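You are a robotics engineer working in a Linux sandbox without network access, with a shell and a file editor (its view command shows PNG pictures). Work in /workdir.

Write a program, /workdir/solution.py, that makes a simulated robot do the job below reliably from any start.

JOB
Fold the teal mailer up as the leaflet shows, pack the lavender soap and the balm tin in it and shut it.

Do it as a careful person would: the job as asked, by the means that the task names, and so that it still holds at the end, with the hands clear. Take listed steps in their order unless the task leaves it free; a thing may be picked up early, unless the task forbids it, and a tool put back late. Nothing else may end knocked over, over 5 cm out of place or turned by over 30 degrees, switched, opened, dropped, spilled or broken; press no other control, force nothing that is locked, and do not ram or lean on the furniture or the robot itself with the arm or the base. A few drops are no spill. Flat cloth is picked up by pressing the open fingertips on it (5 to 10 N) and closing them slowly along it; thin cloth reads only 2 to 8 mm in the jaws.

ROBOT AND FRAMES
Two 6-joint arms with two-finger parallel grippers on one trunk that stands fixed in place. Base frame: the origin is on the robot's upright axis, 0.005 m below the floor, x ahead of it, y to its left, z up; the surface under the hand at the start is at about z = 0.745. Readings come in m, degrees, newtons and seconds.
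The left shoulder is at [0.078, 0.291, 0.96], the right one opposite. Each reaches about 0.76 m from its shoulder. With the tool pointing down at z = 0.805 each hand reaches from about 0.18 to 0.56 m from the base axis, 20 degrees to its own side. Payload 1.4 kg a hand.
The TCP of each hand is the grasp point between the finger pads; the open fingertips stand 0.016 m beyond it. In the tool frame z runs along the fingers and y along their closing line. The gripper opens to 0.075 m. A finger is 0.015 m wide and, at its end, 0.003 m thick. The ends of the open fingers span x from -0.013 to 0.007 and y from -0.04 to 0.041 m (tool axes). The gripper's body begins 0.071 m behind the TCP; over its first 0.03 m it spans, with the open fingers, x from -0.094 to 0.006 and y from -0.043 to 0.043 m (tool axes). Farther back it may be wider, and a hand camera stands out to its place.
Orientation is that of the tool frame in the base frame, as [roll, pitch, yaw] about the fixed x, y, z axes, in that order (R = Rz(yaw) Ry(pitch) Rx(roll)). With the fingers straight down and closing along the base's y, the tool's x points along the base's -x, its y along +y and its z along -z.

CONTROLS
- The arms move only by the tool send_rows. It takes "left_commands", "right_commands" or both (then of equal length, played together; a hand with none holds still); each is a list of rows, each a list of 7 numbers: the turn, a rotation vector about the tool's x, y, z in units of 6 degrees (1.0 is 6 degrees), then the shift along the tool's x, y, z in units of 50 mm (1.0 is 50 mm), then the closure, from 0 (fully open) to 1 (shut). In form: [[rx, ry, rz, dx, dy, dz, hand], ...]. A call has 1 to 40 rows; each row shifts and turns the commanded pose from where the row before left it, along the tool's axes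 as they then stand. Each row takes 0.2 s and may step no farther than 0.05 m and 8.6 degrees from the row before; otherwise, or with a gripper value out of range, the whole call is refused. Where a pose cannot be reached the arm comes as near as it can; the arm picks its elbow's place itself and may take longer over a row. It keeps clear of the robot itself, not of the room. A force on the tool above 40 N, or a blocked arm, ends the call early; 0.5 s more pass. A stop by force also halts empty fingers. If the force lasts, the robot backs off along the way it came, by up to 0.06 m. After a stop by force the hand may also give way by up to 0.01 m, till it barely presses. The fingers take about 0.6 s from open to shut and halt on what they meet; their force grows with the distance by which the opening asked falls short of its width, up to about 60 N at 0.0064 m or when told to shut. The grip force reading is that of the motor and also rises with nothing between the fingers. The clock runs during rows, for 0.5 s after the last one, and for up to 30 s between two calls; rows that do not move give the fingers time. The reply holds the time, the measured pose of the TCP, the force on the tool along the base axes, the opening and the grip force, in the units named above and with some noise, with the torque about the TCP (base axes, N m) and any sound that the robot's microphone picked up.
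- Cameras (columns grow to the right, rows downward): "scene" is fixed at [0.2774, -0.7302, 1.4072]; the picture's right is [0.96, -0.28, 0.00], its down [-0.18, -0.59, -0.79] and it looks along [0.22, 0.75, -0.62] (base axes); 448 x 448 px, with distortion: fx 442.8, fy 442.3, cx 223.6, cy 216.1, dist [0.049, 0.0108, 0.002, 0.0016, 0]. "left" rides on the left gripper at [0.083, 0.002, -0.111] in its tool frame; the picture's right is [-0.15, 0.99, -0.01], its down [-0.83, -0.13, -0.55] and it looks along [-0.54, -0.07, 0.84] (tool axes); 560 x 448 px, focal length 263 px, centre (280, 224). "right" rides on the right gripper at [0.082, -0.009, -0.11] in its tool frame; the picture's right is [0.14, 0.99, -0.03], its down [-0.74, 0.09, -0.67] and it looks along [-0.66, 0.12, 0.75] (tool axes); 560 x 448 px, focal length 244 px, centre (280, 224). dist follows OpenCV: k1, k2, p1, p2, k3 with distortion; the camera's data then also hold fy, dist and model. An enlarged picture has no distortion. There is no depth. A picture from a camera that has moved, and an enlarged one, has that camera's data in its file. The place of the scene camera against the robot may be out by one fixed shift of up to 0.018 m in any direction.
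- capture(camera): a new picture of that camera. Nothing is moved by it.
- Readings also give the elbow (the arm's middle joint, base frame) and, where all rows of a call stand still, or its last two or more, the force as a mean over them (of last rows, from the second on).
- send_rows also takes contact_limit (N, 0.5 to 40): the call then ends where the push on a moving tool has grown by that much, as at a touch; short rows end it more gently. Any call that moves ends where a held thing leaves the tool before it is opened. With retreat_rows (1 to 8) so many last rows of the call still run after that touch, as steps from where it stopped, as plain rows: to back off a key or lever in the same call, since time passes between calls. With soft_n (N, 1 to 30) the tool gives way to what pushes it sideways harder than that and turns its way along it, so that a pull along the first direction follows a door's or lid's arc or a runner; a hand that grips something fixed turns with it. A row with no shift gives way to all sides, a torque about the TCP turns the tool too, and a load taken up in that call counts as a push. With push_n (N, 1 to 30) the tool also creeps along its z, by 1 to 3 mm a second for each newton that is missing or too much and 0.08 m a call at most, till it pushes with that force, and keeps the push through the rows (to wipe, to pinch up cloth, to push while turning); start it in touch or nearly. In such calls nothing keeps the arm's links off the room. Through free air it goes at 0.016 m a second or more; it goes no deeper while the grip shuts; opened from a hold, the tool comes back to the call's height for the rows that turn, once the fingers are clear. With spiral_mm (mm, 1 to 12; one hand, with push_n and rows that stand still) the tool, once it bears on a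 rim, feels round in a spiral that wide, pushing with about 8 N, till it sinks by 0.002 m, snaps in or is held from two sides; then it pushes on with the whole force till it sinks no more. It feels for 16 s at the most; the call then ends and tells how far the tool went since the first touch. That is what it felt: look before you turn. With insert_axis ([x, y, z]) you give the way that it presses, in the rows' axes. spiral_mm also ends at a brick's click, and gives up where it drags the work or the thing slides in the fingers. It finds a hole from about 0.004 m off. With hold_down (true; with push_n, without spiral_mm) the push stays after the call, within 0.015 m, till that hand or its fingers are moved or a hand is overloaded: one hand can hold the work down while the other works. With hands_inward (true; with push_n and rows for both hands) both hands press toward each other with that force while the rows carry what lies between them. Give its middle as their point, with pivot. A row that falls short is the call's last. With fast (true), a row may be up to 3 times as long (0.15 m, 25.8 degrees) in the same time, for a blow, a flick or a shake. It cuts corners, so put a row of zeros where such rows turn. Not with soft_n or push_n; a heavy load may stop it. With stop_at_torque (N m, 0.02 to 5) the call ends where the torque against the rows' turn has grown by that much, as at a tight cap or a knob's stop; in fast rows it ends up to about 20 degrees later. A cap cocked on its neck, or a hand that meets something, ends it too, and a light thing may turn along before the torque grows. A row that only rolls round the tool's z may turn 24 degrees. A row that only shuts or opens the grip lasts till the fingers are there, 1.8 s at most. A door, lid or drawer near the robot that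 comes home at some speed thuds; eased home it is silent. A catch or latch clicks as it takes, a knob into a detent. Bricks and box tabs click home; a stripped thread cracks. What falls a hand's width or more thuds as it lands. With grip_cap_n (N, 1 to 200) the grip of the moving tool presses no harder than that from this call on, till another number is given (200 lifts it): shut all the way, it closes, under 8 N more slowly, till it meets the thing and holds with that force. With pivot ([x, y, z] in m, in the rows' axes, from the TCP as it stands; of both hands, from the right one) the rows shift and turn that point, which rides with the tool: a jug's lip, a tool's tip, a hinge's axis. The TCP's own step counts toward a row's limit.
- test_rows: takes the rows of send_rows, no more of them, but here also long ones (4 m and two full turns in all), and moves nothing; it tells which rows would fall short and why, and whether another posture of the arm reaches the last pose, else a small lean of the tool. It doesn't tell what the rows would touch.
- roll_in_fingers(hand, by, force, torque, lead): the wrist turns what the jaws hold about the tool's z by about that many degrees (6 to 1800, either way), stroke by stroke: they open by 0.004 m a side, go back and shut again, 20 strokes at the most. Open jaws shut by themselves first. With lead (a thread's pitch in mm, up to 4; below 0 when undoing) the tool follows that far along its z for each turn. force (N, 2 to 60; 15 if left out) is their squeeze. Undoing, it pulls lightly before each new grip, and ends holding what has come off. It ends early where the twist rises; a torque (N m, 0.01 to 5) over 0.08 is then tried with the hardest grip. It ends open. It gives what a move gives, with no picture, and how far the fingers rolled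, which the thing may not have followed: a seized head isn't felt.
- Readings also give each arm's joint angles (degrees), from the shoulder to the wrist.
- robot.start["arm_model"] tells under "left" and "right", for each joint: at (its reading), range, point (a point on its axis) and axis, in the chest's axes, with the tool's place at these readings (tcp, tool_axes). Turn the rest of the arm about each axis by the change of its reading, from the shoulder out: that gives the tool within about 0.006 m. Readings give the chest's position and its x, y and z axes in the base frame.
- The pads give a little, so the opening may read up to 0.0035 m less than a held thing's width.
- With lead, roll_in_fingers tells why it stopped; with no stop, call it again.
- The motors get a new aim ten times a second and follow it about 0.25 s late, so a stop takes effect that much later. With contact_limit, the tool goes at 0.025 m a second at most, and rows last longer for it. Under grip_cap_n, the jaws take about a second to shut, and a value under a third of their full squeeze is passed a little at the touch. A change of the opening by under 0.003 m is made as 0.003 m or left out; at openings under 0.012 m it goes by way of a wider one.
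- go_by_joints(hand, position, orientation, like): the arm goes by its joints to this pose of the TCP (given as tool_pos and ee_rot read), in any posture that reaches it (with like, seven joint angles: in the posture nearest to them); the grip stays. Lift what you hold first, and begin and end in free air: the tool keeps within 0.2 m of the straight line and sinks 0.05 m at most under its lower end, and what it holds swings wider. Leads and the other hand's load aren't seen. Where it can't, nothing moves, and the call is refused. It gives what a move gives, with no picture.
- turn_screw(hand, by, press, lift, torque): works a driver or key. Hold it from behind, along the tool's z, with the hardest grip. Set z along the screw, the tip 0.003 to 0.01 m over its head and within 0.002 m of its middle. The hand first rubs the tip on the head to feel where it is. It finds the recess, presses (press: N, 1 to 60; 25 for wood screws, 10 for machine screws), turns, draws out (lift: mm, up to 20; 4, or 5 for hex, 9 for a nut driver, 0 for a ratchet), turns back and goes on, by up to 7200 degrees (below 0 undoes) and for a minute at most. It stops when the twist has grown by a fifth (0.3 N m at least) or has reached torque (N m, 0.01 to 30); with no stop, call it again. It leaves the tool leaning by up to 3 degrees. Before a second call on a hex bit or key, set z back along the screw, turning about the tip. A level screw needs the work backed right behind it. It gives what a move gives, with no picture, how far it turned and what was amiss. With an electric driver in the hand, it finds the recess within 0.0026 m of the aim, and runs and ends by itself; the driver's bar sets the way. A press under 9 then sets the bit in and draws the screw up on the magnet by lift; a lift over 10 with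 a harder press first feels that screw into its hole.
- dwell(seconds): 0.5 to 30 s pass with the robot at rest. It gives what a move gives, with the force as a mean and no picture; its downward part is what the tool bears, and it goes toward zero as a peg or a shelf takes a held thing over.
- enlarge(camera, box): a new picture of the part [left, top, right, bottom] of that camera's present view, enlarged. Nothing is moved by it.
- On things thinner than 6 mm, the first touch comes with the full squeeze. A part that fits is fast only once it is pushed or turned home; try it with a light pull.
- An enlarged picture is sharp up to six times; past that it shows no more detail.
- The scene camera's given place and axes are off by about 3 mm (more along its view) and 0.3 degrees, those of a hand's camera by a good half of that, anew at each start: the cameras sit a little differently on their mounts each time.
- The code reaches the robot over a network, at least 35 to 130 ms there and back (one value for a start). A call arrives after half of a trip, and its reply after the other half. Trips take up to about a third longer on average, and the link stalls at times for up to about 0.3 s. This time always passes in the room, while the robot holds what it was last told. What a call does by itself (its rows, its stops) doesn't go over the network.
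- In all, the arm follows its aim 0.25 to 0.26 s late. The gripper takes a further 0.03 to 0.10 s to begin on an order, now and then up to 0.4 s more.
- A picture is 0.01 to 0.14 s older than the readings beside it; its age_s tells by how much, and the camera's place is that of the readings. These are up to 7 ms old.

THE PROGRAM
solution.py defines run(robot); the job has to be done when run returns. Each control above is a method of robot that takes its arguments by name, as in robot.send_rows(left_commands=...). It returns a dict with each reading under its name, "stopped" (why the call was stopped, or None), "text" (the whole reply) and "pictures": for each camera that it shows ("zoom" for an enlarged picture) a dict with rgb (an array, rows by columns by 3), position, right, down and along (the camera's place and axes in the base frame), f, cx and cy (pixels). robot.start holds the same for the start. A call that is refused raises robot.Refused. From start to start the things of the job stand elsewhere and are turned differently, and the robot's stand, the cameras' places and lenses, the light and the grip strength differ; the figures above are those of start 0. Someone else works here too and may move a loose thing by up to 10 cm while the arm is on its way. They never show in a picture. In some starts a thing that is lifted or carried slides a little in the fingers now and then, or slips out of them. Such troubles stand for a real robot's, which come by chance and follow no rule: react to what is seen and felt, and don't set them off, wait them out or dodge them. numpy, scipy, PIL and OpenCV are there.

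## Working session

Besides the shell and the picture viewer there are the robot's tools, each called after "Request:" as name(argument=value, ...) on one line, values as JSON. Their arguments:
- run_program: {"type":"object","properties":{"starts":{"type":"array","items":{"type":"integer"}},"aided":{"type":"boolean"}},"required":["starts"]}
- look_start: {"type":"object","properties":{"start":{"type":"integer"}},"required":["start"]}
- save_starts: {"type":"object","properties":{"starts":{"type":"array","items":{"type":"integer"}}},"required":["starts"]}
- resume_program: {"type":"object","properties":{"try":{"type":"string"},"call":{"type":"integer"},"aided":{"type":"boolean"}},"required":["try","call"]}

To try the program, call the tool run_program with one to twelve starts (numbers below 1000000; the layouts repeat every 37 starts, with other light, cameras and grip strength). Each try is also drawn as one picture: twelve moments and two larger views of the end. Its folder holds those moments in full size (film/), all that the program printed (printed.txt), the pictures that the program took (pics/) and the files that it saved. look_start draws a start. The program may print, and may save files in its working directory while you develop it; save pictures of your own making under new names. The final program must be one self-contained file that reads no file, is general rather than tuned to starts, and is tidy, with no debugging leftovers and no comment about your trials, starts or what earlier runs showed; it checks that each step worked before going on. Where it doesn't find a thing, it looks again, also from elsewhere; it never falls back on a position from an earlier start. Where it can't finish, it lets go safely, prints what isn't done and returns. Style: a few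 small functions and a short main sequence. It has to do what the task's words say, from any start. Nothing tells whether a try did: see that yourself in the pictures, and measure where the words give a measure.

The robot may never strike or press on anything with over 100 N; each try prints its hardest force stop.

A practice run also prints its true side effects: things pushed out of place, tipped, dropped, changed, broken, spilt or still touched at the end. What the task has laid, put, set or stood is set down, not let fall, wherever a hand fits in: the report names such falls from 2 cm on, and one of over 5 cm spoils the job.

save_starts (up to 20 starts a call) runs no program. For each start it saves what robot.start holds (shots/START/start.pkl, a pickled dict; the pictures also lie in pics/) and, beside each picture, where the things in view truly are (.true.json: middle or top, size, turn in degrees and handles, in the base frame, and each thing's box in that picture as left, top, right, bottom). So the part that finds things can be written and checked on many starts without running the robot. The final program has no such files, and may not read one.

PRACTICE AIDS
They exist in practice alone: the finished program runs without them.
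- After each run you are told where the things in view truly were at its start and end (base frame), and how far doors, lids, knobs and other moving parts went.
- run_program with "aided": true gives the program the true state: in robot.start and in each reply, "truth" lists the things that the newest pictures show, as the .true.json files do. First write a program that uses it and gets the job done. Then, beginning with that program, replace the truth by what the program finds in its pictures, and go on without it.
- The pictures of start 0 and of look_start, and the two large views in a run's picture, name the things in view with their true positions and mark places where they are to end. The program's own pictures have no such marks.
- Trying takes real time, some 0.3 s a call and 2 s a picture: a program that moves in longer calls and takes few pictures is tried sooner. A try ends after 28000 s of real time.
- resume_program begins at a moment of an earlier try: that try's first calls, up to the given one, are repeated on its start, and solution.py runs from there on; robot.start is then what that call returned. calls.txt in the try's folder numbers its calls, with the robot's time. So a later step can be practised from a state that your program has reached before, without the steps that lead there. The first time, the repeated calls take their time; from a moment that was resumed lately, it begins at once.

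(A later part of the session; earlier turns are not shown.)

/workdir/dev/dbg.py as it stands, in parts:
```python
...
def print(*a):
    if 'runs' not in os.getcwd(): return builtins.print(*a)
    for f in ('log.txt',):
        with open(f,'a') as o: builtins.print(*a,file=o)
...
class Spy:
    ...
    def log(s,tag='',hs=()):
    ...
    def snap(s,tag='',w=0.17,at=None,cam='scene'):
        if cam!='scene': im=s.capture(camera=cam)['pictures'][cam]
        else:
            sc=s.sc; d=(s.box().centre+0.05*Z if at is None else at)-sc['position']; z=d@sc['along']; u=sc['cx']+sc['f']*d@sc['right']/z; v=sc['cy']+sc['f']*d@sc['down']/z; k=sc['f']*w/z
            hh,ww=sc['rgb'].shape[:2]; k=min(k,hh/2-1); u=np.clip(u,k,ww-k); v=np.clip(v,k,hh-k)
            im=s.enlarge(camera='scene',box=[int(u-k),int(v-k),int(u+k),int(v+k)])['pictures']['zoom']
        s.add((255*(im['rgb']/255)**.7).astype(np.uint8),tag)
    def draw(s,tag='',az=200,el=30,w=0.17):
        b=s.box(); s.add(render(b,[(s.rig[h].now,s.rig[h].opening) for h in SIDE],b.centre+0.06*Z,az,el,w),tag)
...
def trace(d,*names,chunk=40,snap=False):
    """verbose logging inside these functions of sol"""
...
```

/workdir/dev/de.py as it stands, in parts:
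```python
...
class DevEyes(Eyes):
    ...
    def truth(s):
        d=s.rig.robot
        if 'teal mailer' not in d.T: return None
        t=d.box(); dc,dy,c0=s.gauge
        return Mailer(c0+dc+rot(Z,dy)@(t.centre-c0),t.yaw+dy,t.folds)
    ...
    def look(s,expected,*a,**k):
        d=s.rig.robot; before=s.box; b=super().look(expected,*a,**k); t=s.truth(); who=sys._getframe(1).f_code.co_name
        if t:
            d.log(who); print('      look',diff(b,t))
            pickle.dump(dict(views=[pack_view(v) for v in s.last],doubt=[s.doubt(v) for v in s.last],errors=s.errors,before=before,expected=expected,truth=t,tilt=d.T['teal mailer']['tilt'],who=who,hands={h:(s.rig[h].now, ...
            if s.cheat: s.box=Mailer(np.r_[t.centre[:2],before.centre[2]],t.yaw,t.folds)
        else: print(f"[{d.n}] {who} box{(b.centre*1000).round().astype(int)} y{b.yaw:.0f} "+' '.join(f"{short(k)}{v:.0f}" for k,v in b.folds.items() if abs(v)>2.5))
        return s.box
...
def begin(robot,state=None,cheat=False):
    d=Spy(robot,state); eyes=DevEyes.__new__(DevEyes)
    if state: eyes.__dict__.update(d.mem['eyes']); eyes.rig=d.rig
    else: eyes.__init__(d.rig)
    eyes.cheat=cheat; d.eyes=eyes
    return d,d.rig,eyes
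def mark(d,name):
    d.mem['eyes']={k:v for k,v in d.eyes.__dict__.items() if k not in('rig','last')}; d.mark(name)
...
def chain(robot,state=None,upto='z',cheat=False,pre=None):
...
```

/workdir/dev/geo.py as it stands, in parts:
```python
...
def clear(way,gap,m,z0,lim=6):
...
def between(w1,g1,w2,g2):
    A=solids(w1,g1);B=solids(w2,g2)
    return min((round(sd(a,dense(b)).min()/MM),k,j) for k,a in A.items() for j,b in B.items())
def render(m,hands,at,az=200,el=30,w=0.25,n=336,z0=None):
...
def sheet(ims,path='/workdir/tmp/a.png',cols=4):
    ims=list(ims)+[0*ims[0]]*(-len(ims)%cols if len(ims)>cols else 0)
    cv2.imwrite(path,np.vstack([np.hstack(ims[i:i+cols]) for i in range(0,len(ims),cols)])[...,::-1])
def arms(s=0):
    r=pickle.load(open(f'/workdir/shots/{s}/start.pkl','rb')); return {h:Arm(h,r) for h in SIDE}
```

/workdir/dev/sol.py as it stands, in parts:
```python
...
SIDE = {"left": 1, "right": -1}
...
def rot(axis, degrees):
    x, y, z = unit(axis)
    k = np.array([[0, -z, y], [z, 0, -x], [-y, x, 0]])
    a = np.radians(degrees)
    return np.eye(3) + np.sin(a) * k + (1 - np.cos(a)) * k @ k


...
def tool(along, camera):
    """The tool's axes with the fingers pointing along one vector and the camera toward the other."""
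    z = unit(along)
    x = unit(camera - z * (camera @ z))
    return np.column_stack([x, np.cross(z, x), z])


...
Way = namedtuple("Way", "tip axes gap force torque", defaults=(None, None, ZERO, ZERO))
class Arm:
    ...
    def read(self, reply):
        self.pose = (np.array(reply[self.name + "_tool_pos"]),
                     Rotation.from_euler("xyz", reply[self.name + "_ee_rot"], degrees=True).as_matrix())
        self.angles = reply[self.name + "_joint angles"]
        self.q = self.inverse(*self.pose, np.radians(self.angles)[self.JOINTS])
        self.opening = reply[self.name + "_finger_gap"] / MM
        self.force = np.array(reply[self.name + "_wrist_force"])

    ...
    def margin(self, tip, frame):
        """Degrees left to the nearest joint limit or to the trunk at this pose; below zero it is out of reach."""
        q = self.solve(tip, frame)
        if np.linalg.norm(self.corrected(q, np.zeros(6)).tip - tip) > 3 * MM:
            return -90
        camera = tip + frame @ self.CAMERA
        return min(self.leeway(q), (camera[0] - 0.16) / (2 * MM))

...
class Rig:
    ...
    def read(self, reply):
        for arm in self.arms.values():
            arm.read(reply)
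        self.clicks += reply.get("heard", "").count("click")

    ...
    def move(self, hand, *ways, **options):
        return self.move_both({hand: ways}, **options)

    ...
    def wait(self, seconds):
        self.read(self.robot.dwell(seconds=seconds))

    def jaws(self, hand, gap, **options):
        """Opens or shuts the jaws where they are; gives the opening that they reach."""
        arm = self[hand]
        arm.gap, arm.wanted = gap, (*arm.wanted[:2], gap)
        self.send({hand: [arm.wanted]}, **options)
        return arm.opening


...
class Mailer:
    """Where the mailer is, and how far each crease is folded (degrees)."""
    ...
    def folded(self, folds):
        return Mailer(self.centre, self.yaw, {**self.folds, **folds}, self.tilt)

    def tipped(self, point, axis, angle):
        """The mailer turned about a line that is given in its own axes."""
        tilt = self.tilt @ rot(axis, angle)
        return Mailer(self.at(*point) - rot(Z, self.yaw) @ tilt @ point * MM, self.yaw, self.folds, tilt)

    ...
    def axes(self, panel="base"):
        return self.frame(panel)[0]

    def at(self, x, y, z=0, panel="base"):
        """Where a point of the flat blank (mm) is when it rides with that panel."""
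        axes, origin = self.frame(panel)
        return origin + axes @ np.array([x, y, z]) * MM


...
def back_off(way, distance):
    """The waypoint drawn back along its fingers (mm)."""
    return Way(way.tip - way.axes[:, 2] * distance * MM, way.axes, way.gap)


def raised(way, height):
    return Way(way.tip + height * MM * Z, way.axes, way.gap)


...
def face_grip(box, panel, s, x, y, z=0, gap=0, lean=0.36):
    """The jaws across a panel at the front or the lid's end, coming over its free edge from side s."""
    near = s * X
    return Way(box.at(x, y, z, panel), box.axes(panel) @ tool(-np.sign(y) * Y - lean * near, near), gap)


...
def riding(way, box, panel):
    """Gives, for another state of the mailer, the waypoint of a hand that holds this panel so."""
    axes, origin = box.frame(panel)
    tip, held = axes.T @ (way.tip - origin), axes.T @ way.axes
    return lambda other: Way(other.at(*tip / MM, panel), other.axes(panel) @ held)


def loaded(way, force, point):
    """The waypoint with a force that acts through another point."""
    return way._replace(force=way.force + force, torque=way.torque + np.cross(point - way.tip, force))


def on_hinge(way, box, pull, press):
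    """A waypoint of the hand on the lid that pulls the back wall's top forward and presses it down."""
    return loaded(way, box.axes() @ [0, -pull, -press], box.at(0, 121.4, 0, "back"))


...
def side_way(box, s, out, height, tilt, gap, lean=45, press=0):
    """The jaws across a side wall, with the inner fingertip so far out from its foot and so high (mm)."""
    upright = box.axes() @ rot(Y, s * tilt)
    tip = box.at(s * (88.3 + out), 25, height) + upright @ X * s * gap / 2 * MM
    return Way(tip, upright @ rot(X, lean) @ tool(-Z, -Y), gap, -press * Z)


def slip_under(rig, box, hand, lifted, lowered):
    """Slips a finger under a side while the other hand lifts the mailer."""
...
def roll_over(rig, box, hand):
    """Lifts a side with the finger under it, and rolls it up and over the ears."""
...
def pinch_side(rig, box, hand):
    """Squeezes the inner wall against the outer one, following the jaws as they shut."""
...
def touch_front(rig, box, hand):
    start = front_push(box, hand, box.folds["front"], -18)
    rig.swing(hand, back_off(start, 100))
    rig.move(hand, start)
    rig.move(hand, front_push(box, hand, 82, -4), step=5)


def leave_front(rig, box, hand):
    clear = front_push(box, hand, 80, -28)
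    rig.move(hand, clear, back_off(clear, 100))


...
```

```bash
cd /workdir && cat > dev/lg <<'E'
#!/usr/bin/env python3
# lg N [from-mark] : logs of the last N runs, compact
import sys,re,glob,os
for d in sorted(glob.glob('/workdir/runs/*'),key=lambda p:[int(x) for x in re.findall(r'\d+',p)])[-int(sys.argv[1]) if len(sys.argv)>1 else -1:]:
    t=open(d+'/log.txt').read() if os.path.exists(d+'/log.txt') else ''
    t=re.sub(r'\n +(scene|left|right) .*','',t); t=re.sub(r'\n +look',' |',t); t=re.sub(r'\nMARK \S+/(\w+) call (\d+)',r'  <\1 \2>',t)
    t=re.sub(r' (o|t|i|fe|be)[+-](8[7-9]|9[0-3])(?=\s)','',t).replace('array','').replace(' t0 ',' '); t=re.sub(r' +',' ',t)
    if len(sys.argv)>2:
        m=re.search(r'<%s \d+>'%sys.argv[2],t)
        if m: t=t[m.start():]
    print('===',os.path.basename(d)); print(t.rstrip())
E
dev/lg 3
```

```text
=== 083_start0
[25] calibrated 0.4s d[-2.7 -2.4 -3.5] dy-0.7 
[26] notice soap None (([ 303., -267.]), 175) ([0.304, -0.266, 0.756], 176.0, 0)
[28] notice soap right (([ 298., -266.]), 175) ([0.304, -0.266, 0.756], 176.0, 0)
[39] notice soap right (([ 465., -381.]), 180) ([0.477, -0.376, 0.756], -180.0, 0)
[41] notice tin None None ([0.436, 0.391, 0.754], -72.0, 0)
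[42] notice tin None None ([0.436, 0.391, 0.754], -72.0, 0)
[44] notice tin left (([435., 388.]), 36) ([0.436, 0.391, 0.754], -72.0, 0)
[56] line_up box[379 89 747] y159 | d[0.6 1.8 0. ] dy0.1 
[67] line_up box[370 76 747] y164 | d[0.5 1.4 0. ] dy0.1 
[107] calibrated 0.8s d[-1.8 0.7 -4. ] dy-0.7 <a 107>
[117] raise_front box[371 78 747] y164 | d[ 1. 1.1 -0. ] dy0.1 
[129] raise_front box[371 78 747] y164 F19 | d[ 1.7 -0.3 -0. ] dy-0.0 
[142] raise_front box[368 45 747] y-168 F71 | d[1. 1.4 0. ] dy0.5 <b 142>
[156] raise_back box[368 46 747] y-167 F72 L15 | d[1.4 2.6 0. ] dy0.2 fe-2/-1
[168] raise_back box[371 45 747] y-167 F70 B81 L4 | d[ 0.1 -0. 0. ] dy-0.2 L7/4 w+-3/0 <c 168>
[173] square_up box[382 2 747] y-90 F70 B83 L4 | d[0.1 0.8 0. ] dy0.2 T3/-0
[177] square_up box[383 5 747] y-90 F70 B80 L7 | d[ 1.4 -0.8 0. ] dy0.2 T3/-0
[187] fold_ears box[384 4 747] y-91 F56 B78 L9 fe-74 be-68 | d[-0.3 -1.6 0. ] dy0.2 T4/-0 be-70/68
[199] square_up box[385 3 747] y-90 F56 B81 L7 fe-74 be-68 | d[ 2.9 -1.2 -0. ] dy0.2 B85/81 L1/7
[203] square_up box[383 5 747] y-90 F56 B81 L6 fe-74 be-68 | d[ 2. -0.3 0. ] dy-0.3 
[213] fold_ears box[382 6 747] y-91 F56 B83 L4 fe+75 be+73 fe-74 be-68 | d[ 6.1 -0.1 0. ] dy-0.4 T7/-0 fe+65/75 be+85/73 <d 213>
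[229] first_side box[370 16 748] y-90 t1 F73 B76 L6 fe+74 be+73 o+6 t+3 i+3 fe-74 be-68 | d[ 4.3 0.8 -1. ] dy-0.8 B81/76 L-0/6 w-3/0
 # 233 {'stopped': 'stopped in row 22 (right hand): the held thing left the tool; the commanded pose is now the measured one'}
 # 250 {'stopped': 'stopped in row 1 (right hand): the held thing left the tool; the commanded pose is now the measured one'}
 # 255 {'stopped': 'stopped in row 1 (right hand): the held thing left the tool; the commanded pose is now the measured one'}
 # 256 {'stopped': 'stopped (right hand): the held thing left the tool; the commanded pose is now the measured one', 'stopped (right hand)': 'the held thing left the tool; the commanded pose is now the measured one'}
 # 297 {'stopped': 'stopped in row 1 (right hand): the held thing left the tool; the commanded pose is now the measured one'}
EXC Failure('the tabs of a side wall do not click') ['<lambda>:58', 'first_side:1042', 'press_ridge:1007']
[331] exc box[365 18 747] y-88 l[-54 67 143] e[-5 -4 -1] f[-1 4 9] g2.0 r[86 29 13] e[-3 2 3] f[2 -2 24] g10.4 F82 B87 L-2 t+69 i+110 fe-74 be-68
=== 083_start4
[25] calibrated 0.4s d[ 0.4 -4.9 -3.5] dy-0.1 
[26] notice soap None (([ 338., -281.]), 50) ([0.335, -0.278, 0.75], 53.0, 0)
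[28] notice soap right (([ 342., -279.]), 54) ([0.335, -0.278, 0.75], 53.0, 0)
[39] notice soap right (([ 463., -380.]), 179) ([0.462, -0.372, 0.75], 0.0, 0)
[41] notice tin None None ([0.356, 0.276, 0.749], -57.0, 0)
[42] notice tin None (([360., 273.]), 53) ([0.356, 0.276, 0.749], -57.0, 0)
[44] notice tin left (([361., 270.]), 144) ([0.356, 0.276, 0.749], -57.0, 0)
[54] notice tin left (([463., 376.]), 109) ([0.464, 0.38, 0.749], -58.0, 0)
[66] line_up box[368 -69 741] y21 | d[ 0.1 0.3 -0. ] dy0.0 
[106] calibrated 0.8s d[ 2.8 -4.5 -5.6] dy-0.2 <a 106>
[116] raise_front box[369 -70 741] y21 | d[-0.6 1.1 -0. ] dy0.0 be+-3/0
[128] raise_front box[369 -70 741] y21 F19 | d[-0.9 0.2 -0. ] dy-0.0 F16/19
[141] raise_front box[363 -42 741] y-12 F72 | d[0.3 1.4 0. ] dy0.2 fe+2/-1 <b 141>
[155] raise_back box[364 -44 741] y-13 F72 L15 | d[0.8 1.8 0. ] dy-0.0 L18/15
[167] raise_back box[364 -45 742] y-12 t1 F71 B79 L6 | d[ 1.4 1.1 -1. ] dy-0.0 o+-2/1 <c 167>
[172] square_up box[374 2 743] y-89 t1 F71 B80 L6 | d[ 0.5 1.2 -2. ] dy0.3 
[176] square_up box[372 2 742] y-88 t1 F71 B81 L6 | d[-0.3 -0.4 -1. ] dy0.1 
[186] fold_ears box[378 2 742] y-88 t1 F56 B82 L6 fe+78 be+69 | d[ 0.8 -0.2 -1. ] dy0.1 fe+73/78
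[198] square_up box[381 3 741] y-90 F56 B80 L8 fe+77 be+69 | d[-0. -0.9 0. ] dy0.3 
[202] square_up box[381 3 741] y-90 F56 B80 L8 fe+77 be+69 | d[ 0. -0.9 0. ] dy0.1 
[212] fold_ears box[378 0 741] y-89 F56 B78 L10 fe+77 be+69 fe-73 be-72 | d[-0.9 -0.6 0. ] dy-0.2 <d 212>
[228] first_side box[364 -11 743] y-90 t1 F73 B76 L7 fe+77 be+69 fe-73 be-72 o-6 t-3 i-3 | d[-0.8 -0.9 -2. ] dy-0.0 L3/7 o+3/1 w+-3/0
 # 232 {'stopped': 'stopped in row 22 (left hand): the held thing left the tool; the commanded pose is now the measured one'}
EXC Failure('the tabs of a side wall do not click') ['<lambda>:58', 'first_side:1042', 'press_ridge:1007']
[320] exc box[364 -13 741] y-92 l[-69 36 19] e[15 10 10] f[-2 -3 18] g45.8 r[59 63 142] e[5 -5 0] f[0 3 11] g2.2 F68 B92 L-6 fe+77 be+69 t-30 i-110
=== 083_start9
[25] calibrated 0.4s d[ 3.8 9.9 -1.9] dy0.1 
[26] notice soap None (([ 604., -213.]), 18) ([0.592, -0.214, 0.761], -162.0, 0)
[28] notice soap right (([ 611., -215.]), 18) ([0.61, -0.207, 0.761], -161.0, 0)
[39] notice soap right (([ 685., -188.]), 17) ([0.672, -0.184, 0.761], -162.0, 0)
[42] notice soap right (([ 684., -189.]), 18) ([0.672, -0.184, 0.761], -162.0, 0)
[54] notice soap right (([ 466., -378.]), 1) ([0.457, -0.374, 0.761], 180.0, 0)
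[56] notice tin None None ([0.588, 0.316, 0.758], 156.0, 0)
[57] notice tin None (([597., 316.]), 94) ([0.588, 0.316, 0.758], 156.0, 0)
[59] notice tin left (([594., 321.]), 87) ([0.588, 0.316, 0.758], 156.0, 0)
[70] notice tin left (([469., 379.]), 156) ([0.463, 0.376, 0.758], 154.0, 0)
[82] line_up box[363 -45 751] y-31 | d[ 0.4 -0.2 -0. ] dy0.1 
[93] line_up box[367 -58 751] y7 | d[ 0.2 -0.3 0. ] dy0.0 
[104] line_up box[360 -70 751] y14 | d[-0.5 -0.7 0. ] dy0.0 
[144] calibrated 0.8s d[ 8.4 -3.5 -5. ] dy0.2 <a 144>
[154] raise_front box[360 -70 751] y14 | d[-0.1 1.1 -0. ] dy0.1 
[166] raise_front box[360 -70 751] y14 F20 | d[-0.6 0.2 -0. ] dy0.0 
[179] raise_front box[359 -42 751] y-12 F72 | d[1.1 2.8 0. ] dy-0.0 F77/72 fe+3/-1 o+-2/0 <b 179>
[193] raise_back box[359 -44 751] y-13 F72 L15 | d[0.3 4.3 0. ] dy-0.2 L18/15 fe+3/-1 o+-2/0
[205] raise_back box[358 -43 751] y-13 F71 B80 L5 | d[0.8 2.2 0. ] dy-0.1 <c 205>
[210] square_up box[371 -3 752] y-90 t1 F71 B82 L5 | d[-0.5 -0.4 -1. ] dy0.2 
[214] square_up box[370 -4 751] y-90 F71 B82 L5 | d[-1. -0.7 0. ] dy0.2 
[224] fold_ears box[370 -4 751] y-90 F56 B82 L4 fe+73 be+74 | d[-0.3 0.3 0. ] dy0.0 be+82/74
[236] square_up box[374 -1 751] y-90 F56 B79 L6 fe+73 be+74 | d[-1.8 0.2 0. ] dy-0.3 
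[240] square_up box[373 0 751] y-91 F56 B80 L7 fe+73 be+74 | d[-1.1 0.3 0. ] dy-0.1 
[250] fold_ears box[375 0 751] y-92 F56 B79 L8 fe+73 be+74 fe-77 be-72 | d[-1.7 0.1 0. ] dy0.0 fe-70/77 be-82/72 <d 250>
[266] first_side box[369 -10 754] y-93 t2 F73 B78 L4 fe+73 be+74 fe-77 be-72 o-6 t-4 i-3 | d[-4.1 0.7 -3. ] dy0.6 F61/73 o-3/6
 # 270 {'stopped': 'stopped in row 22 (left hand): the held thing left the tool; the commanded pose is now the measured one'}
 # 286 {'stopped': 'stopped in row 1 (left hand): the held thing left the tool; the commanded pose is now the measured one'}
 # 291 {'stopped': 'stopped in row 1 (left hand): the held thing left the tool; the commanded pose is now the measured one'}
 # 296 {'stopped': 'stopped in row 1 (left hand): the held thing left the tool; the commanded pose is now the measured one'}
 # 312 {'heard': 'click, click'}
[322] first_side box[365 -11 751] y-95 F88 B88 L-3 fe+73 be+74 t-80 i-100 | d[ 2.5 3.2 -0. ] dy-0.4 B91/88 L-7/-3 o-84/90 t-84/80 i-86/100 <e 322>
[328] second_side box[372 -1 751] y-91 F88 B88 L-3 fe+73 be+74 t-79 i-102 | d[-1. 0.3 -0. ] dy-0.1 F91/88
 # 346 {'right hand out of reach, approached as far as the arm can': "row 1 (row 1: the arm can't take that pose from this posture; short by 0.0 m and 4.0 degrees)"}
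EXC Failure('the tabs of a side wall do not click') ['<lambda>:58', 'second_side:1067', 'press_ridge:1007']
[424] exc box[369 -3 751] y-92 l[-87 34 16] e[-1 -2 -3] f[-2 -1 8] g8.6 r[84 32 3] e[0 -5 -6] f[0 -1 18] g9.7 F91 B88 L-3 be+94 o+2 t+30 t-78 i-102
```

```bash
cd /workdir
cat >> dev/de.py <<'E'
def tab(d,hand,tag=''):
    s=-SIDE[hand]; b=d.eyes.truth(); o,t,i=np.radians([b.folds[n,s] for n in('outer','top','inner')]); a=d.rig[hand]
    p=88.3+65*np.exp(1j*o)+6.7*np.exp(1j*(o+t))+66*np.exp(1j*(o+t+i)); R=b.axes().T
    ax=R@a.now.axes; tilt=np.degrees(np.arcsin(ax[2,1]*np.sign(ax[0,1])*-s)); yw=np.degrees(np.arcsin(ax[1,1]*np.sign(ax[0,1])*s))
    print(' '.join(f"[{d.n}] {tag} tab {p.real:.1f},{p.imag:.1f} o{np.degrees(o):.1f} t{np.degrees(t):.0f} F{b.folds['front']:.0f} B{b.folds['back']:.0f} g{a.opening:.1f}/{d.r[hand+'_finger_force']:.0f}N tip{(R@(a.now.tip-b.centre)*1000*[s,1,1]).round().astype(int)} tilt{tilt:.0f},{yw:.0f} f{(R@a.force*[s,1,1]).round().astype(int)} y{b.yaw:.0f}".split()).replace('[ ','['))
E
cat > solution.py <<'E'
import sys; sys.path.insert(0,'/workdir/dev')
from de import *
def run(robot):
    d,rig,eyes=begin(robot,'083_start0/d',True); hand='right'
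    box, s, holder = eyes.box.folded({"back": 85, "lid": -2}), -SIDE[hand], OTHER[hand]
    lid = riding(rig[holder].now, eyes.box, "lid")
    touch_front(rig, box, hand)
    leave_front(rig, box, hand); d.log('front',list(SIDE))
    trace(d,'slip_under')
    sol.slip_under(rig, box, hand, lid(box.folded({"back": 66}).tipped(-56.5 * Y, X, 17)), lid(box))
    box = eyes.look(box).folded({"back": 85, "lid": -2})
    rig.move(holder, lid(box), on_hinge(lid(box), box, 1, 8), step=5)
    roll_over(rig, box, hand); tab(d,hand,'rolled')
    box = box.folded({"back": 91, "lid": -6})
    rig.move(holder, on_hinge(lid(box), box, 3, 8), step=3); tab(d,hand,'B')
    pinch_side(rig, box, hand); tab(d,hand,'pinched'); eyes.box=box; mark(d,'p'); d.snap()
    way = side_way(box, s, -9.5, 14, 0, 12)._replace(gap=None)
    P=lambda *F:[loaded(way, -f * Z, back_off(way, 80).tip) for f in F]
    for k in range(3): rig.wait(7); tab(d,hand,'wait')
    rig.move(hand,way,step=3); tab(d,hand,'way')
    rig.move(hand,*P(5,10,14,17,19,20)); tab(d,hand,'press'); rig.wait(4); tab(d,hand)
    for cap in (40,25,15,10,6):
        rig.jaws(hand,0,grip_cap_n=cap); rig.wait(3); tab(d,hand,f'cap{cap}')
    rig.jaws(hand,12,grip_cap_n=60); tab(d,hand,'12'); rig.wait(4); tab(d,hand)
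    for cap in (12,20,30,60):
        rig.jaws(hand,0,grip_cap_n=cap); rig.wait(3); tab(d,hand,f'cap{cap}')
    rig.jaws(hand,12,grip_cap_n=60); tab(d,hand,'12'); rig.wait(4); tab(d,hand); d.snap(); d.draw(az=180,el=10); d.draw(az=270,el=0)
E
```

```text
(no output)
```

Request:
resume_program(try="083_start0", call=213, aided=true)

```text
start 0: the program ran to its end; ended at 443 s after 65 calls; force stops 1, the hardest at 84 N; side effects: gift lid is still touched; gift flap is still touched; gift right inner is still touched; gift right roll is still touched; picture: runs/084_start0/film.png
truly, at the start (base frame, m): teal mailer middle [0.424, 0.087, 0.747], turned 111.0 degrees; lavender soap middle [0.304, -0.266, 0.756], turned 176.0 degrees; teal mailer inside top [0.421, 0.086, 0.748], turned 111.0 degrees; balm tin middle [0.436, 0.391, 0.754], turned -72.0 degrees; teal mailer right back ear middle [0.304, 0.159, 0.747], turned to 0.0 degrees (shut 90.0, open 0.0); teal mailer right lid wing middle [0.224, 0.119, 0.747], turned to 0.0 degrees (shut 90.0, open 0.0); teal mailer right outer wall middle [0.382, 0.201, 0.747], turned to -0.0 degrees (shut 90.0, open 0.0); teal mailer right wall top middle [0.369, 0.234, 0.747], turned to 0.0 degrees (shut 90.0, open 0.0); teal mailer back wall middle [0.341, 0.056, 0.747], turned to -0.0 degrees (shut 90.0, open 0.0); teal mailer left lid wing middle [0.295, -0.07, 0.747], turned to 0.0 degrees (shut 90.0, open 0.0); teal mailer right inner wall middle [0.357, 0.267, 0.747], turned to 0.0 degrees (shut 90.0, open 0.0); teal mailer lid middle [0.259, 0.025, 0.747], turned to -0.0 degrees (shut 90.0, open 0.0); teal mailer tuck flap middle [0.181, -0.005, 0.747], turned to -0.0 degrees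 (shut 90.0, open 0.0); teal mailer left back ear middle [0.381, -0.047, 0.747], turned to 0.0 degrees (shut 90.0, open 0.0); teal mailer right front ear middle [0.468, 0.221, 0.747], turned to -0.0 degrees (shut 90.0, open 0.0); teal mailer front wall middle [0.507, 0.119, 0.747], turned to 0.0 degrees (shut 90.0, open 0.0)
truly, at the end (base frame, m): teal mailer middle [0.367, 0.02, 0.747], turned -88.0 degrees; lavender soap middle [0.477, -0.376, 0.756], turned -180.0 degrees; teal mailer inside top [0.371, 0.02, 0.748], turned -88.0 degrees; balm tin middle [0.436, 0.391, 0.754], turned -72.0 degrees; teal mailer right outer wall middle [0.369, -0.069, 0.78], turned to 90.1 degrees (shut 90.0, open 0.0); teal mailer right inner wall middle [0.369, -0.061, 0.783], turned to 115.7 degrees (shut 90.0, open 0.0); teal mailer right back ear middle [0.405, -0.064, 0.781], turned to 89.6 degrees (shut 90.0, open 0.0); teal mailer right wall top middle [0.369, -0.065, 0.814], turned to 61.3 degrees (shut 90.0, open 0.0); teal mailer right front ear middle [0.333, -0.067, 0.781], turned to 89.6 degrees (shut 90.0, open 0.0); teal mailer left lid wing middle [0.433, 0.123, 0.866], turned to 0.2 degrees (shut 90.0, open 0.0); teal mailer tuck flap middle [0.443, 0.022, 0.949], turned to -0.2 degrees (shut 90.0, open 0.0); teal mailer lid middle [0.436, 0.022, 0.866], turned to 3.6 degrees (shut 90.0, open 0.0); teal mailer back wall middle [0.428, 0.022, 0.779], turned to 82.0 degrees (shut 90.0, open 0.0); teal mailer right lid wing middle [0.439, -0.079, 0.866], turned to 0.0 degrees (shut 90.0, open 0.0); teal mailer front wall middle [0.306, 0.018, 0.779], turned to 81.8 degrees (shut 90.0, open 0.0); teal mailer left back ear middle [0.401, 0.115, 0.781], turned to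 67.6 degrees (shut 90.0, open 0.0)
truly, parts that move: teal mailer right back ear turns from 90 (shut) to 0 (open) degrees: 0 at the start, -1.3 to 144.1 on the way, 89.6 at the end; teal mailer right lid wing turns from 90 (shut) to 0 (open) degrees: 0 at the start, 0 to 0.1 on the way, 0 at the end; teal mailer right outer wall turns from 90 (shut) to 0 (open) degrees: -0 at the start, -0 to 94.3 on the way, 90.1 at the end; teal mailer right wall top turns from 90 (shut) to 0 (open) degrees: 0 at the start, -0.3 to 63.3 on the way, 61.3 at the end; teal mailer back wall turns from 90 (shut) to 0 (open) degrees: -0 at the start, -1.2 to 108.8 on the way, 82 at the end; teal mailer left lid wing turns from 90 (shut) to 0 (open) degrees: 0 at the start, 0 to 0.2 on the way, 0.2 at the end; teal mailer right inner wall turns from 90 (shut) to 0 (open) degrees: 0 at the start, -0.2 to 123.9 on the way, 115.7 at the end; teal mailer lid turns from 90 (shut) to 0 (open) degrees: -0 at the start, -7 to 46.8 on the way, 3.6 at the end
```

```bash
cd /workdir && dev/lg
```

```text
=== 084_start0
[220] front box[382 6 747] y-90 l[-54 71 144] e[-3 -1 -1] f[-1 0 2] g2.0 r[100 -94 116] e[-1 7 2] f[-1 -1 -1] g0.6 F73 B83 L4 fe+75 be+73 fe-74 be-68
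> slip_under
[221] . box[379 9 762] y-90 t13 l[-50 81 156] e[0 2 -4] f[-1 -2 -1] g2.0 F73 B68 fe+75 be+73 fe-74 be-68
[222] . box[372 11 762] y-91 t13 r[266 34 48] e[2 -1 -3] f[-1 -1 1] g0.6 F73 B67 fe+75 be+73 fe-74 be-68
[223] . box[372 11 762] y-91 t13 r[248 28 -15] e[-1 -6 -3] f[0 1 1] g0.6 F73 B67 fe+75 be+73 fe-74 be-68
[224] . box[372 11 762] y-91 t13 r[251 36 -12] e[1 2 0] f[0 0 0] g0.6 F73 B67 fe+75 be+73 fe-74 be-68
[225] . box[372 11 762] y-91 t13 r[250 34 -11] e[0 0 1] f[-1 -1 -1] g0.6 F73 B67 fe+75 be+73 fe-74 be-68
[226] . box[371 16 762] y-90 t13 r[220 33 -16] e[5 1 -2] f[4 0 1] g0.6 F73 B67 fe+75 be+73 fe-74 be-68
[227] . box[371 16 748] y-90 t1 l[-50 84 145] e[-7 -2 2] f[-3 2 2] g2.0 F73 B78 L5 fe+74 be+73 o+5 t+3 i+2 fe-74 be-68
[230] run box[371 16 748] y-90 t1 F73 B77 L6 fe+74 be+73 o+5 t+3 i+2 fe-74 be-68 | d[ 4.1 0.5 -1. ] dy-0.7 F70/73 B81/77 L-1/6 w-3/0
 # 234 {'stopped': 'stopped in row 22 (right hand): the held thing left the tool; the commanded pose is now the measured one'}
[238] rolled tab 35.8,23.4 o92.3 t32 F68 B75 g43.5/4N tip[69 28 35] tilt10,0 f[3 -4 10] y-91
[239] B tab 36.4,23.3 o91.9 t31 F68 B79 g43.2/3N tip[69 29 35] tilt10,0 f[3 -4 11] y-91
[244] pinched tab 80.3,2.9 o90.4 t55 F70 B82 g9.0/51N tip[85 29 31] tilt0,-0 f[0 0 5] y-89 <p 244>
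[246] wait tab 80.5,2.8 o90.4 t55 F71 B82 g9.0/50N tip[85 28 31] tilt0,-1 f[0 -1 9] y-89
[247] wait tab 80.7,2.7 o90.4 t56 F74 B82 g8.7/50N tip[85 28 31] tilt0,-1 f[0 -2 7] y-89
[248] wait tab 81.8,2.7 o90.4 t56 F77 B82 g8.4/46N tip[86 28 31] tilt0,-1 f[-1 0 7] y-89
[249] way tab 82.0,2.6 o90.4 t57 F78 B82 g8.1/45N tip[87 30 31] tilt-1,-1 f[4 -9 18] y-89
[250] press tab 82.0,2.6 o90.4 t57 F78 B82 g8.1/46N tip[87 25 24] tilt-1,-1 f[3 -10 28] y-89
[251] tab 81.9,2.5 o90.4 t58 F80 B82 g8.1/46N tip[87 25 24] tilt-1,-1 f[3 -9 29] y-89
[253] cap40 tab 82.0,2.5 o90.4 t58 F81 B82 g8.4/45N tip[87 25 24] tilt-1,-1 f[2 -9 28] y-89
[255] cap25 tab 82.0,2.5 o90.4 t58 F81 B82 g8.4/45N tip[87 25 24] tilt-1,-1 f[3 -10 28] y-89
[257] cap15 tab 82.0,2.4 o90.4 t59 F81 B82 g8.4/46N tip[87 25 24] tilt-1,-1 f[2 -10 28] y-89
[259] cap10 tab 82.0,2.4 o90.4 t59 F81 B82 g8.4/46N tip[87 26 24] tilt-1,-1 f[2 -9 28] y-89
[261] cap6 tab 82.0,2.4 o90.4 t59 F81 B82 g8.4/46N tip[86 25 24] tilt-1,-1 f[2 -9 29] y-89
 # 262 {'stopped': 'stopped in row 1 (right hand): the force on the tool passed its limit at 84 N (the readings are from after the stop); the commanded pose is now the measured one'}
[264] 12 tab 80.9,2.0 o90.4 t63 F82 B82 g12.5/2N tip[86 24 21] tilt-1,-1 f[2 -2 7] y-89
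[265] tab 81.0,2.0 o90.4 t63 F82 B82 g12.5/2N tip[86 24 21] tilt-1,-1 f[1 -1 5] y-89
[269] cap12 tab 82.1,2.0 o90.3 t63 F82 B82 g8.4/35N tip[85 25 21] tilt-1,-0 f[1 -1 -1] y-89
[271] cap20 tab 82.1,2.0 o90.3 t63 F82 B82 g8.4/35N tip[85 25 21] tilt-1,-0 f[1 -1 1] y-89
[273] cap30 tab 82.1,2.0 o90.3 t63 F82 B82 g8.4/35N tip[85 25 21] tilt-1,-0 f[1 -2 1] y-89
[275] cap60 tab 82.1,2.0 o90.3 t63 F82 B82 g8.4/35N tip[85 25 21] tilt-1,-0 f[1 -1 2] y-89
[276] 12 tab 79.0,2.3 o90.1 t61 F82 B82 g12.5/0N tip[85 25 21] tilt-1,-1 f[-1 0 0] y-89
[277] tab 79.0,2.3 o90.1 t61 F82 B82 g12.5/0N tip[85 25 21] tilt-1,-1 f[0 -1 1] y-89
```

View /workdir/tmp/sheet0.png

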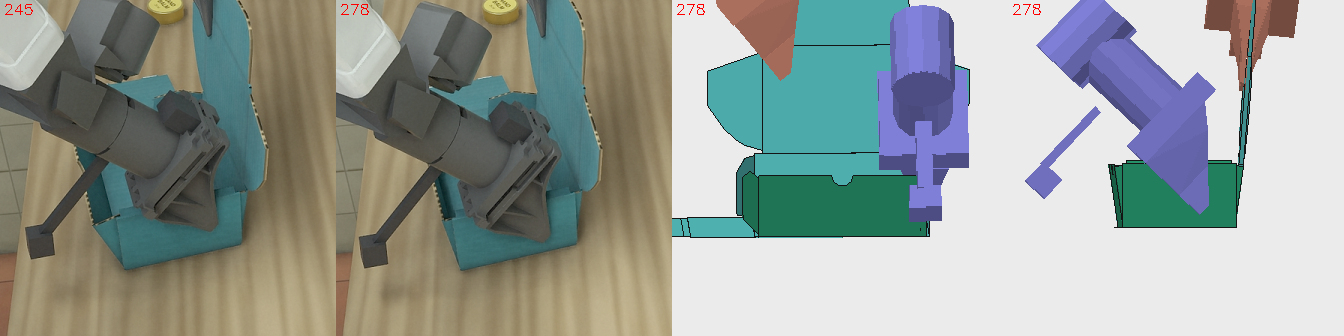

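```bash
cd /workdir
cat > solution.py <<'E'
import sys; sys.path.insert(0,'/workdir/dev')
from de import *
def run(robot):
    d,rig,eyes=begin(robot,'084_start0/p',True); hand='right'; s=1; box=eyes.box
    way = side_way(box, s, -9.5, 14, 0, 12)._replace(gap=None)
    P=lambda *F:[loaded(way, -f * Z, back_off(way, 80).tip) for f in F]
    for k in range(4): rig.wait(7); tab(d,hand,'wait')
    rig.move(hand,rig[hand].now); tab(d,hand,'unload')
    rig.jaws(hand,11); tab(d,hand,'11')
    for h in (10,6,3,0): rig.move(hand,raised(way,h),step=1.5); tab(d,hand,f'h{h}')
    for f in (5,10,15,20): rig.move(hand,*P(f-3,f)); rig.wait(1); tab(d,hand,f'press{f}')
    rig.wait(4); tab(d,hand)
    for g in (8,7,5):
        rig.jaws(hand,g); tab(d,hand,f'gap{g}'); rig.wait(4); tab(d,hand)
        rig.move(hand,*P(12,6)); rig.jaws(hand,11); tab(d,hand,'loose')
        rig.move(hand,*P(8,10,12,14,16,18,20)); rig.wait(3); tab(d,hand,'press')
E
```

```text
(no output)
```

Request:
resume_program(try="084_start0", call=244, aided=true)

```text
start 0: the program ran to its end; ended at 457 s after 42 calls; force stops 0; side effects: gift lid is still touched; gift flap is still touched; gift right side is still touched; gift right inner is still touched; gift right roll is still touched; picture: runs/085_start0/film.png
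truly, at the start (base frame, m): teal mailer middle [0.424, 0.087, 0.747], turned 111.0 degrees; lavender soap middle [0.304, -0.266, 0.756], turned 176.0 degrees; teal mailer inside top [0.421, 0.086, 0.748], turned 111.0 degrees; balm tin middle [0.436, 0.391, 0.754], turned -72.0 degrees; teal mailer right back ear middle [0.304, 0.159, 0.747], turned to 0.0 degrees (shut 90.0, open 0.0); teal mailer right lid wing middle [0.224, 0.119, 0.747], turned to 0.0 degrees (shut 90.0, open 0.0); teal mailer right outer wall middle [0.382, 0.201, 0.747], turned to -0.0 degrees (shut 90.0, open 0.0); teal mailer right wall top middle [0.369, 0.234, 0.747], turned to 0.0 degrees (shut 90.0, open 0.0); teal mailer back wall middle [0.341, 0.056, 0.747], turned to -0.0 degrees (shut 90.0, open 0.0); teal mailer left lid wing middle [0.295, -0.07, 0.747], turned to 0.0 degrees (shut 90.0, open 0.0); teal mailer right inner wall middle [0.357, 0.267, 0.747], turned to 0.0 degrees (shut 90.0, open 0.0); teal mailer lid middle [0.259, 0.025, 0.747], turned to -0.0 degrees (shut 90.0, open 0.0); teal mailer tuck flap middle [0.181, -0.005, 0.747], turned to -0.0 degrees (shut 90.0, open 0.0); teal mailer left back ear middle [0.381, -0.047, 0.747], turned to 0.0 degrees (shut 90.0, open 0.0); teal mailer right front ear middle [0.468, 0.221, 0.747], turned to -0.0 degrees (shut 90.0, open 0.0); teal mailer front wall middle [0.507, 0.119, 0.747], turned to 0.0 degrees (shut 90.0, open 0.0)
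truly, at the end (base frame, m): teal mailer middle [0.365, 0.019, 0.747], turned -88.0 degrees; lavender soap middle [0.477, -0.376, 0.756], turned -180.0 degrees; teal mailer inside top [0.369, 0.019, 0.748], turned -88.0 degrees; balm tin middle [0.436, 0.391, 0.754], turned -72.0 degrees; teal mailer right back ear middle [0.402, -0.065, 0.781], turned to 89.7 degrees (shut 90.0, open 0.0); teal mailer right outer wall middle [0.367, -0.069, 0.78], turned to 90.2 degrees (shut 90.0, open 0.0); teal mailer right inner wall middle [0.367, -0.062, 0.782], turned to 108.3 degrees (shut 90.0, open 0.0); teal mailer right wall top middle [0.367, -0.066, 0.813], turned to 69.1 degrees (shut 90.0, open 0.0); teal mailer left lid wing middle [0.43, 0.122, 0.866], turned to 0.2 degrees (shut 90.0, open 0.0); teal mailer right front ear middle [0.331, -0.067, 0.781], turned to 90.6 degrees (shut 90.0, open 0.0); teal mailer tuck flap middle [0.441, 0.021, 0.95], turned to -0.2 degrees (shut 90.0, open 0.0); teal mailer lid middle [0.433, 0.021, 0.866], turned to 1.9 degrees (shut 90.0, open 0.0); teal mailer back wall middle [0.425, 0.021, 0.779], turned to 83.2 degrees (shut 90.0, open 0.0); teal mailer right lid wing middle [0.436, -0.08, 0.866], turned to 0.0 degrees (shut 90.0, open 0.0); teal mailer front wall middle [0.304, 0.017, 0.779], turned to 82.3 degrees (shut 90.0, open 0.0); teal mailer left back ear middle [0.399, 0.114, 0.781], turned to 67.6 degrees (shut 90.0, open 0.0)
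truly, parts that move: teal mailer right back ear turns from 90 (shut) to 0 (open) degrees: 0 at the start, 0 to 105.8 on the way, 89.7 at the end; teal mailer right lid wing turns from 90 (shut) to 0 (open) degrees: 0 at the start, 0 to 0 on the way, 0 at the end; teal mailer right outer wall turns from 90 (shut) to 0 (open) degrees: -0 at the start, -0 to 94.3 on the way, 90.2 at the end; teal mailer right wall top turns from 90 (shut) to 0 (open) degrees: 0 at the start, -0.3 to 70.9 on the way, 69.1 at the end; teal mailer back wall turns from 90 (shut) to 0 (open) degrees: -0 at the start, -0 to 83.4 on the way, 83.2 at the end; teal mailer left lid wing turns from 90 (shut) to 0 (open) degrees: 0 at the start, 0 to 0.2 on the way, 0.2 at the end; teal mailer right inner wall turns from 90 (shut) to 0 (open) degrees: 0 at the start, -0.2 to 123.9 on the way, 108.3 at the end; teal mailer lid turns from 90 (shut) to 0 (open) degrees: -0 at the start, -0 to 10 on the way, 1.9 at the end
```

```bash
cd /workdir && dev/lg
```

```text
=== 085_start0
[249] wait tab 80.8,2.8 o90.4 t56 F72 B82 g8.7/49N tip[85 28 31] tilt-0,-1 f[0 -1 7] y-89
[250] wait tab 81.0,2.7 o90.4 t56 F75 B82 g8.7/48N tip[85 28 31] tilt-0,-1 f[0 -2 7] y-89
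[251] wait tab 82.0,2.6 o90.4 t57 F78 B82 g8.1/46N tip[86 28 31] tilt-0,-1 f[0 0 7] y-89
[252] wait tab 82.0,2.6 o90.4 t57 F81 B82 g8.1/45N tip[85 29 31] tilt-0,-0 f[0 -1 7] y-89
[254] unload tab 82.0,2.5 o90.4 t58 F81 B82 g8.1/45N tip[85 30 33] tilt-1,-1 f[1 0 -2] y-89
[255] 11 tab 78.7,2.7 o90.4 t57 F81 B82 g12.5/6N tip[85 30 34] tilt-1,-1 f[-1 0 0] y-89
[256] h10 tab 81.0,2.6 o90.4 t57 F81 B82 g9.3/11N tip[86 32 28] tilt1,-2 f[-2 -1 2] y-89
[257] h6 tab 81.0,2.7 o90.4 t56 F81 B82 g9.6/12N tip[85 33 23] tilt1,-2 f[-1 0 1] y-89
[258] h3 tab 79.2,2.7 o90.4 t57 F81 B82 g11.0/3N tip[85 33 22] tilt1,-2 f[0 0 3] y-89
[259] h0 tab 79.6,2.6 o90.4 t58 F81 B82 g11.0/2N tip[85 33 21] tilt1,-2 f[0 -2 5] y-89
[261] press5 tab 79.9,2.5 o90.3 t58 F81 B82 g10.7/2N tip[85 32 20] tilt1,-2 f[0 -2 9] y-89
[263] press10 tab 80.1,2.4 o90.3 t60 F81 B82 g10.7/1N tip[84 31 19] tilt1,-2 f[-1 -2 14] y-89
[265] press15 tab 80.1,2.2 o90.2 t61 F82 B82 g10.7/1N tip[84 30 18] tilt1,-2 f[0 -1 17] y-89
[267] press20 tab 80.3,1.9 o90.0 t65 F82 B82 g10.7/1N tip[85 28 16] tilt1,-2 f[-1 -1 21] y-89
[268] tab 80.4,1.7 o89.9 t67 F82 B82 g10.7/0N tip[85 28 16] tilt1,-2 f[-1 -2 20] y-89
[269] gap8 tab 82.1,1.5 o90.0 t68 F82 B82 g9.3/16N tip[86 28 15] tilt1,-2 f[0 -2 21] y-89
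[270] tab 82.0,1.5 o90.0 t68 F82 B82 g9.3/16N tip[86 28 15] tilt1,-2 f[-1 -3 21] y-89
[272] loose tab 77.0,1.5 o90.5 t69 F82 B82 g12.8/10N tip[84 33 19] tilt1,-2 f[4 -4 17] y-89
[274] press tab 78.1,1.5 o90.4 t69 F82 B82 g11.6/9N tip[83 29 16] tilt1,-2 f[3 -4 27] y-89
[275] gap7 tab 80.7,1.4 o90.3 t69 F82 B82 g9.6/31N tip[84 30 16] tilt1,-1 f[3 -4 26] y-89
[276] tab 82.1,1.2 o90.0 t71 F82 B83 g9.0/21N tip[84 30 16] tilt1,-1 f[2 -3 22] y-89
[278] loose tab 76.3,1.5 o90.6 t69 F82 B83 g12.8/22N tip[84 33 19] tilt1,-2 f[5 -5 16] y-89
[280] press tab 77.6,1.5 o90.5 t69 F82 B83 g11.9/14N tip[83 30 16] tilt1,-2 f[3 -2 25] y-89
[281] gap5 tab 82.1,1.3 o89.9 t70 F82 B83 g8.7/42N tip[85 30 16] tilt1,-1 f[-2 -1 19] y-89
[282] tab 82.0,1.3 o89.9 t70 F82 B83 g8.7/41N tip[85 30 16] tilt1,-1 f[-2 -2 22] y-89
[284] loose tab 78.5,1.5 o90.2 t69 F82 B83 g11.6/7N tip[84 33 19] tilt1,-2 f[1 -3 16] y-89
[286] press tab 79.0,1.4 o90.2 t69 F82 B83 g11.3/6N tip[84 29 16] tilt1,-1 f[1 -3 21] y-89
```

```bash
cd /workdir
cd tmp && cat > t4.py <<'E'
import sys; sys.path.insert(0,'/workdir/dev')
from geo import *
A=arms(0)
def ear_push(box, wall, s, angle):
    ear, back = (wall + " ear", s), wall == "back"
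    late = np.clip((angle - 60) / 90, 0, 1)
    height, slope, swivel = (34 - 16 * late, 32 + 8 * late, 6 + 0.2 * max(angle,0)) if back else (18, 40, 5)
    bent = box.folded({ear: angle})
    return Way(bent.at(s * (126 - angle / 40), (56.5 + height) * (1 if back else -1), -4, ear),
               box.axes() @ rot(Z, -s * swivel) @ rot(Y, -s * slope) @ tool(-s * X, -Z), 0, np.interp(angle,[0,15,150,170],[0,2.3,2.3,3.5]) * bent.axes(ear) @ Z)
ims=[]
for hand in ('right',):
  s=-SIDE[hand]
  box=Mailer([.38,0,.747],-90,{'front':68,'back':80,'lid':6})
  hold=face_grip(box,'lid',-s,-42*s,212,0,0,.9)
  for wall in('front','back'):
    for a in (-15,15,45,75,105,135,155,170):
        w=ear_push(box,wall,s,a); b=box.folded({(wall+' ear',s):max(a,0)})
        print(wall,a,round(A[hand].margin(*w[:2])),clear(w,0,b,.7455,5),between(w,0,hold,3)[0])
        if a in(75,170): ims.append(render(b,[(hold,3),(w,0)],b.centre+.06*Z,160,50,.17))
    box=box.folded({(wall+' ear',s):92})
sheet(ims)
E
python3 t4.py
```

```text
front -15 24 ['f1:front ear+ -2', 'F1:front ear+ -0', 'f-1:front ear+ -4', 'F-1:front ear+ -4'] 128
front 15 29 ['f1:front ear+ -4', 'F1:front ear+ -1', 'f-1:front ear+ -4', 'F-1:front ear+ 1'] 122
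front 45 34 ['f1:front ear+ -4', 'F1:front ear+ 2', 'f-1:front ear+ -4', 'F-1:front ear+ 2'] 113
front 75 37 ['f1:front ear+ -2', 'f-1:front ear+ -3'] 100
front 105 38 ['f1:front ear+ -2', 'f-1:front ear+ -0'] 86
front 135 37 ['f1:front ear+ -1', 'f-1:front ear+ 1'] 73
front 155 35 ['f1:front ear+ -1', 'f-1:front ear+ 2'] 71
front 170 33 ['f1:front 3', 'f1:front ear+ -1', 'F1:front 4', 'F1:front ear+ 4', 'f-1:front 5', 'f-1:front ear+ 1'] 72
back -15 30 ['f1:back ear+ 4', 'F1:wing+ 2', 'F-1:wing+ 3'] 124
back 15 32 ['f1:back ear+ -4', 'f-1:back ear+ -1'] 127
back 45 36 ['f1:back ear+ -3', 'f-1:back ear+ -0'] 122
back 75 35 ['f1:back ear+ -2', 'f-1:back ear+ -0'] 110
back 105 34 ['f1:back ear+ -1', 'f-1:back ear+ -1'] 93
back 135 37 ['f1:back ear+ -1', 'f-1:back ear+ -1', 'plate:front ear+ 4', 'plate:wing+ 2'] 73
back 155 40 ['f1:back ear+ -1', 'f-1:back ear+ -1', 'plate:lid -3', 'plate:front ear+ 1', 'plate:wing+ -4'] 66
back 170 42 ['f1:back ear+ -0', 'f-1:back 3', 'f-1:back ear+ -1', 'plate:lid -8', 'plate:wing+ -8'] 60
```

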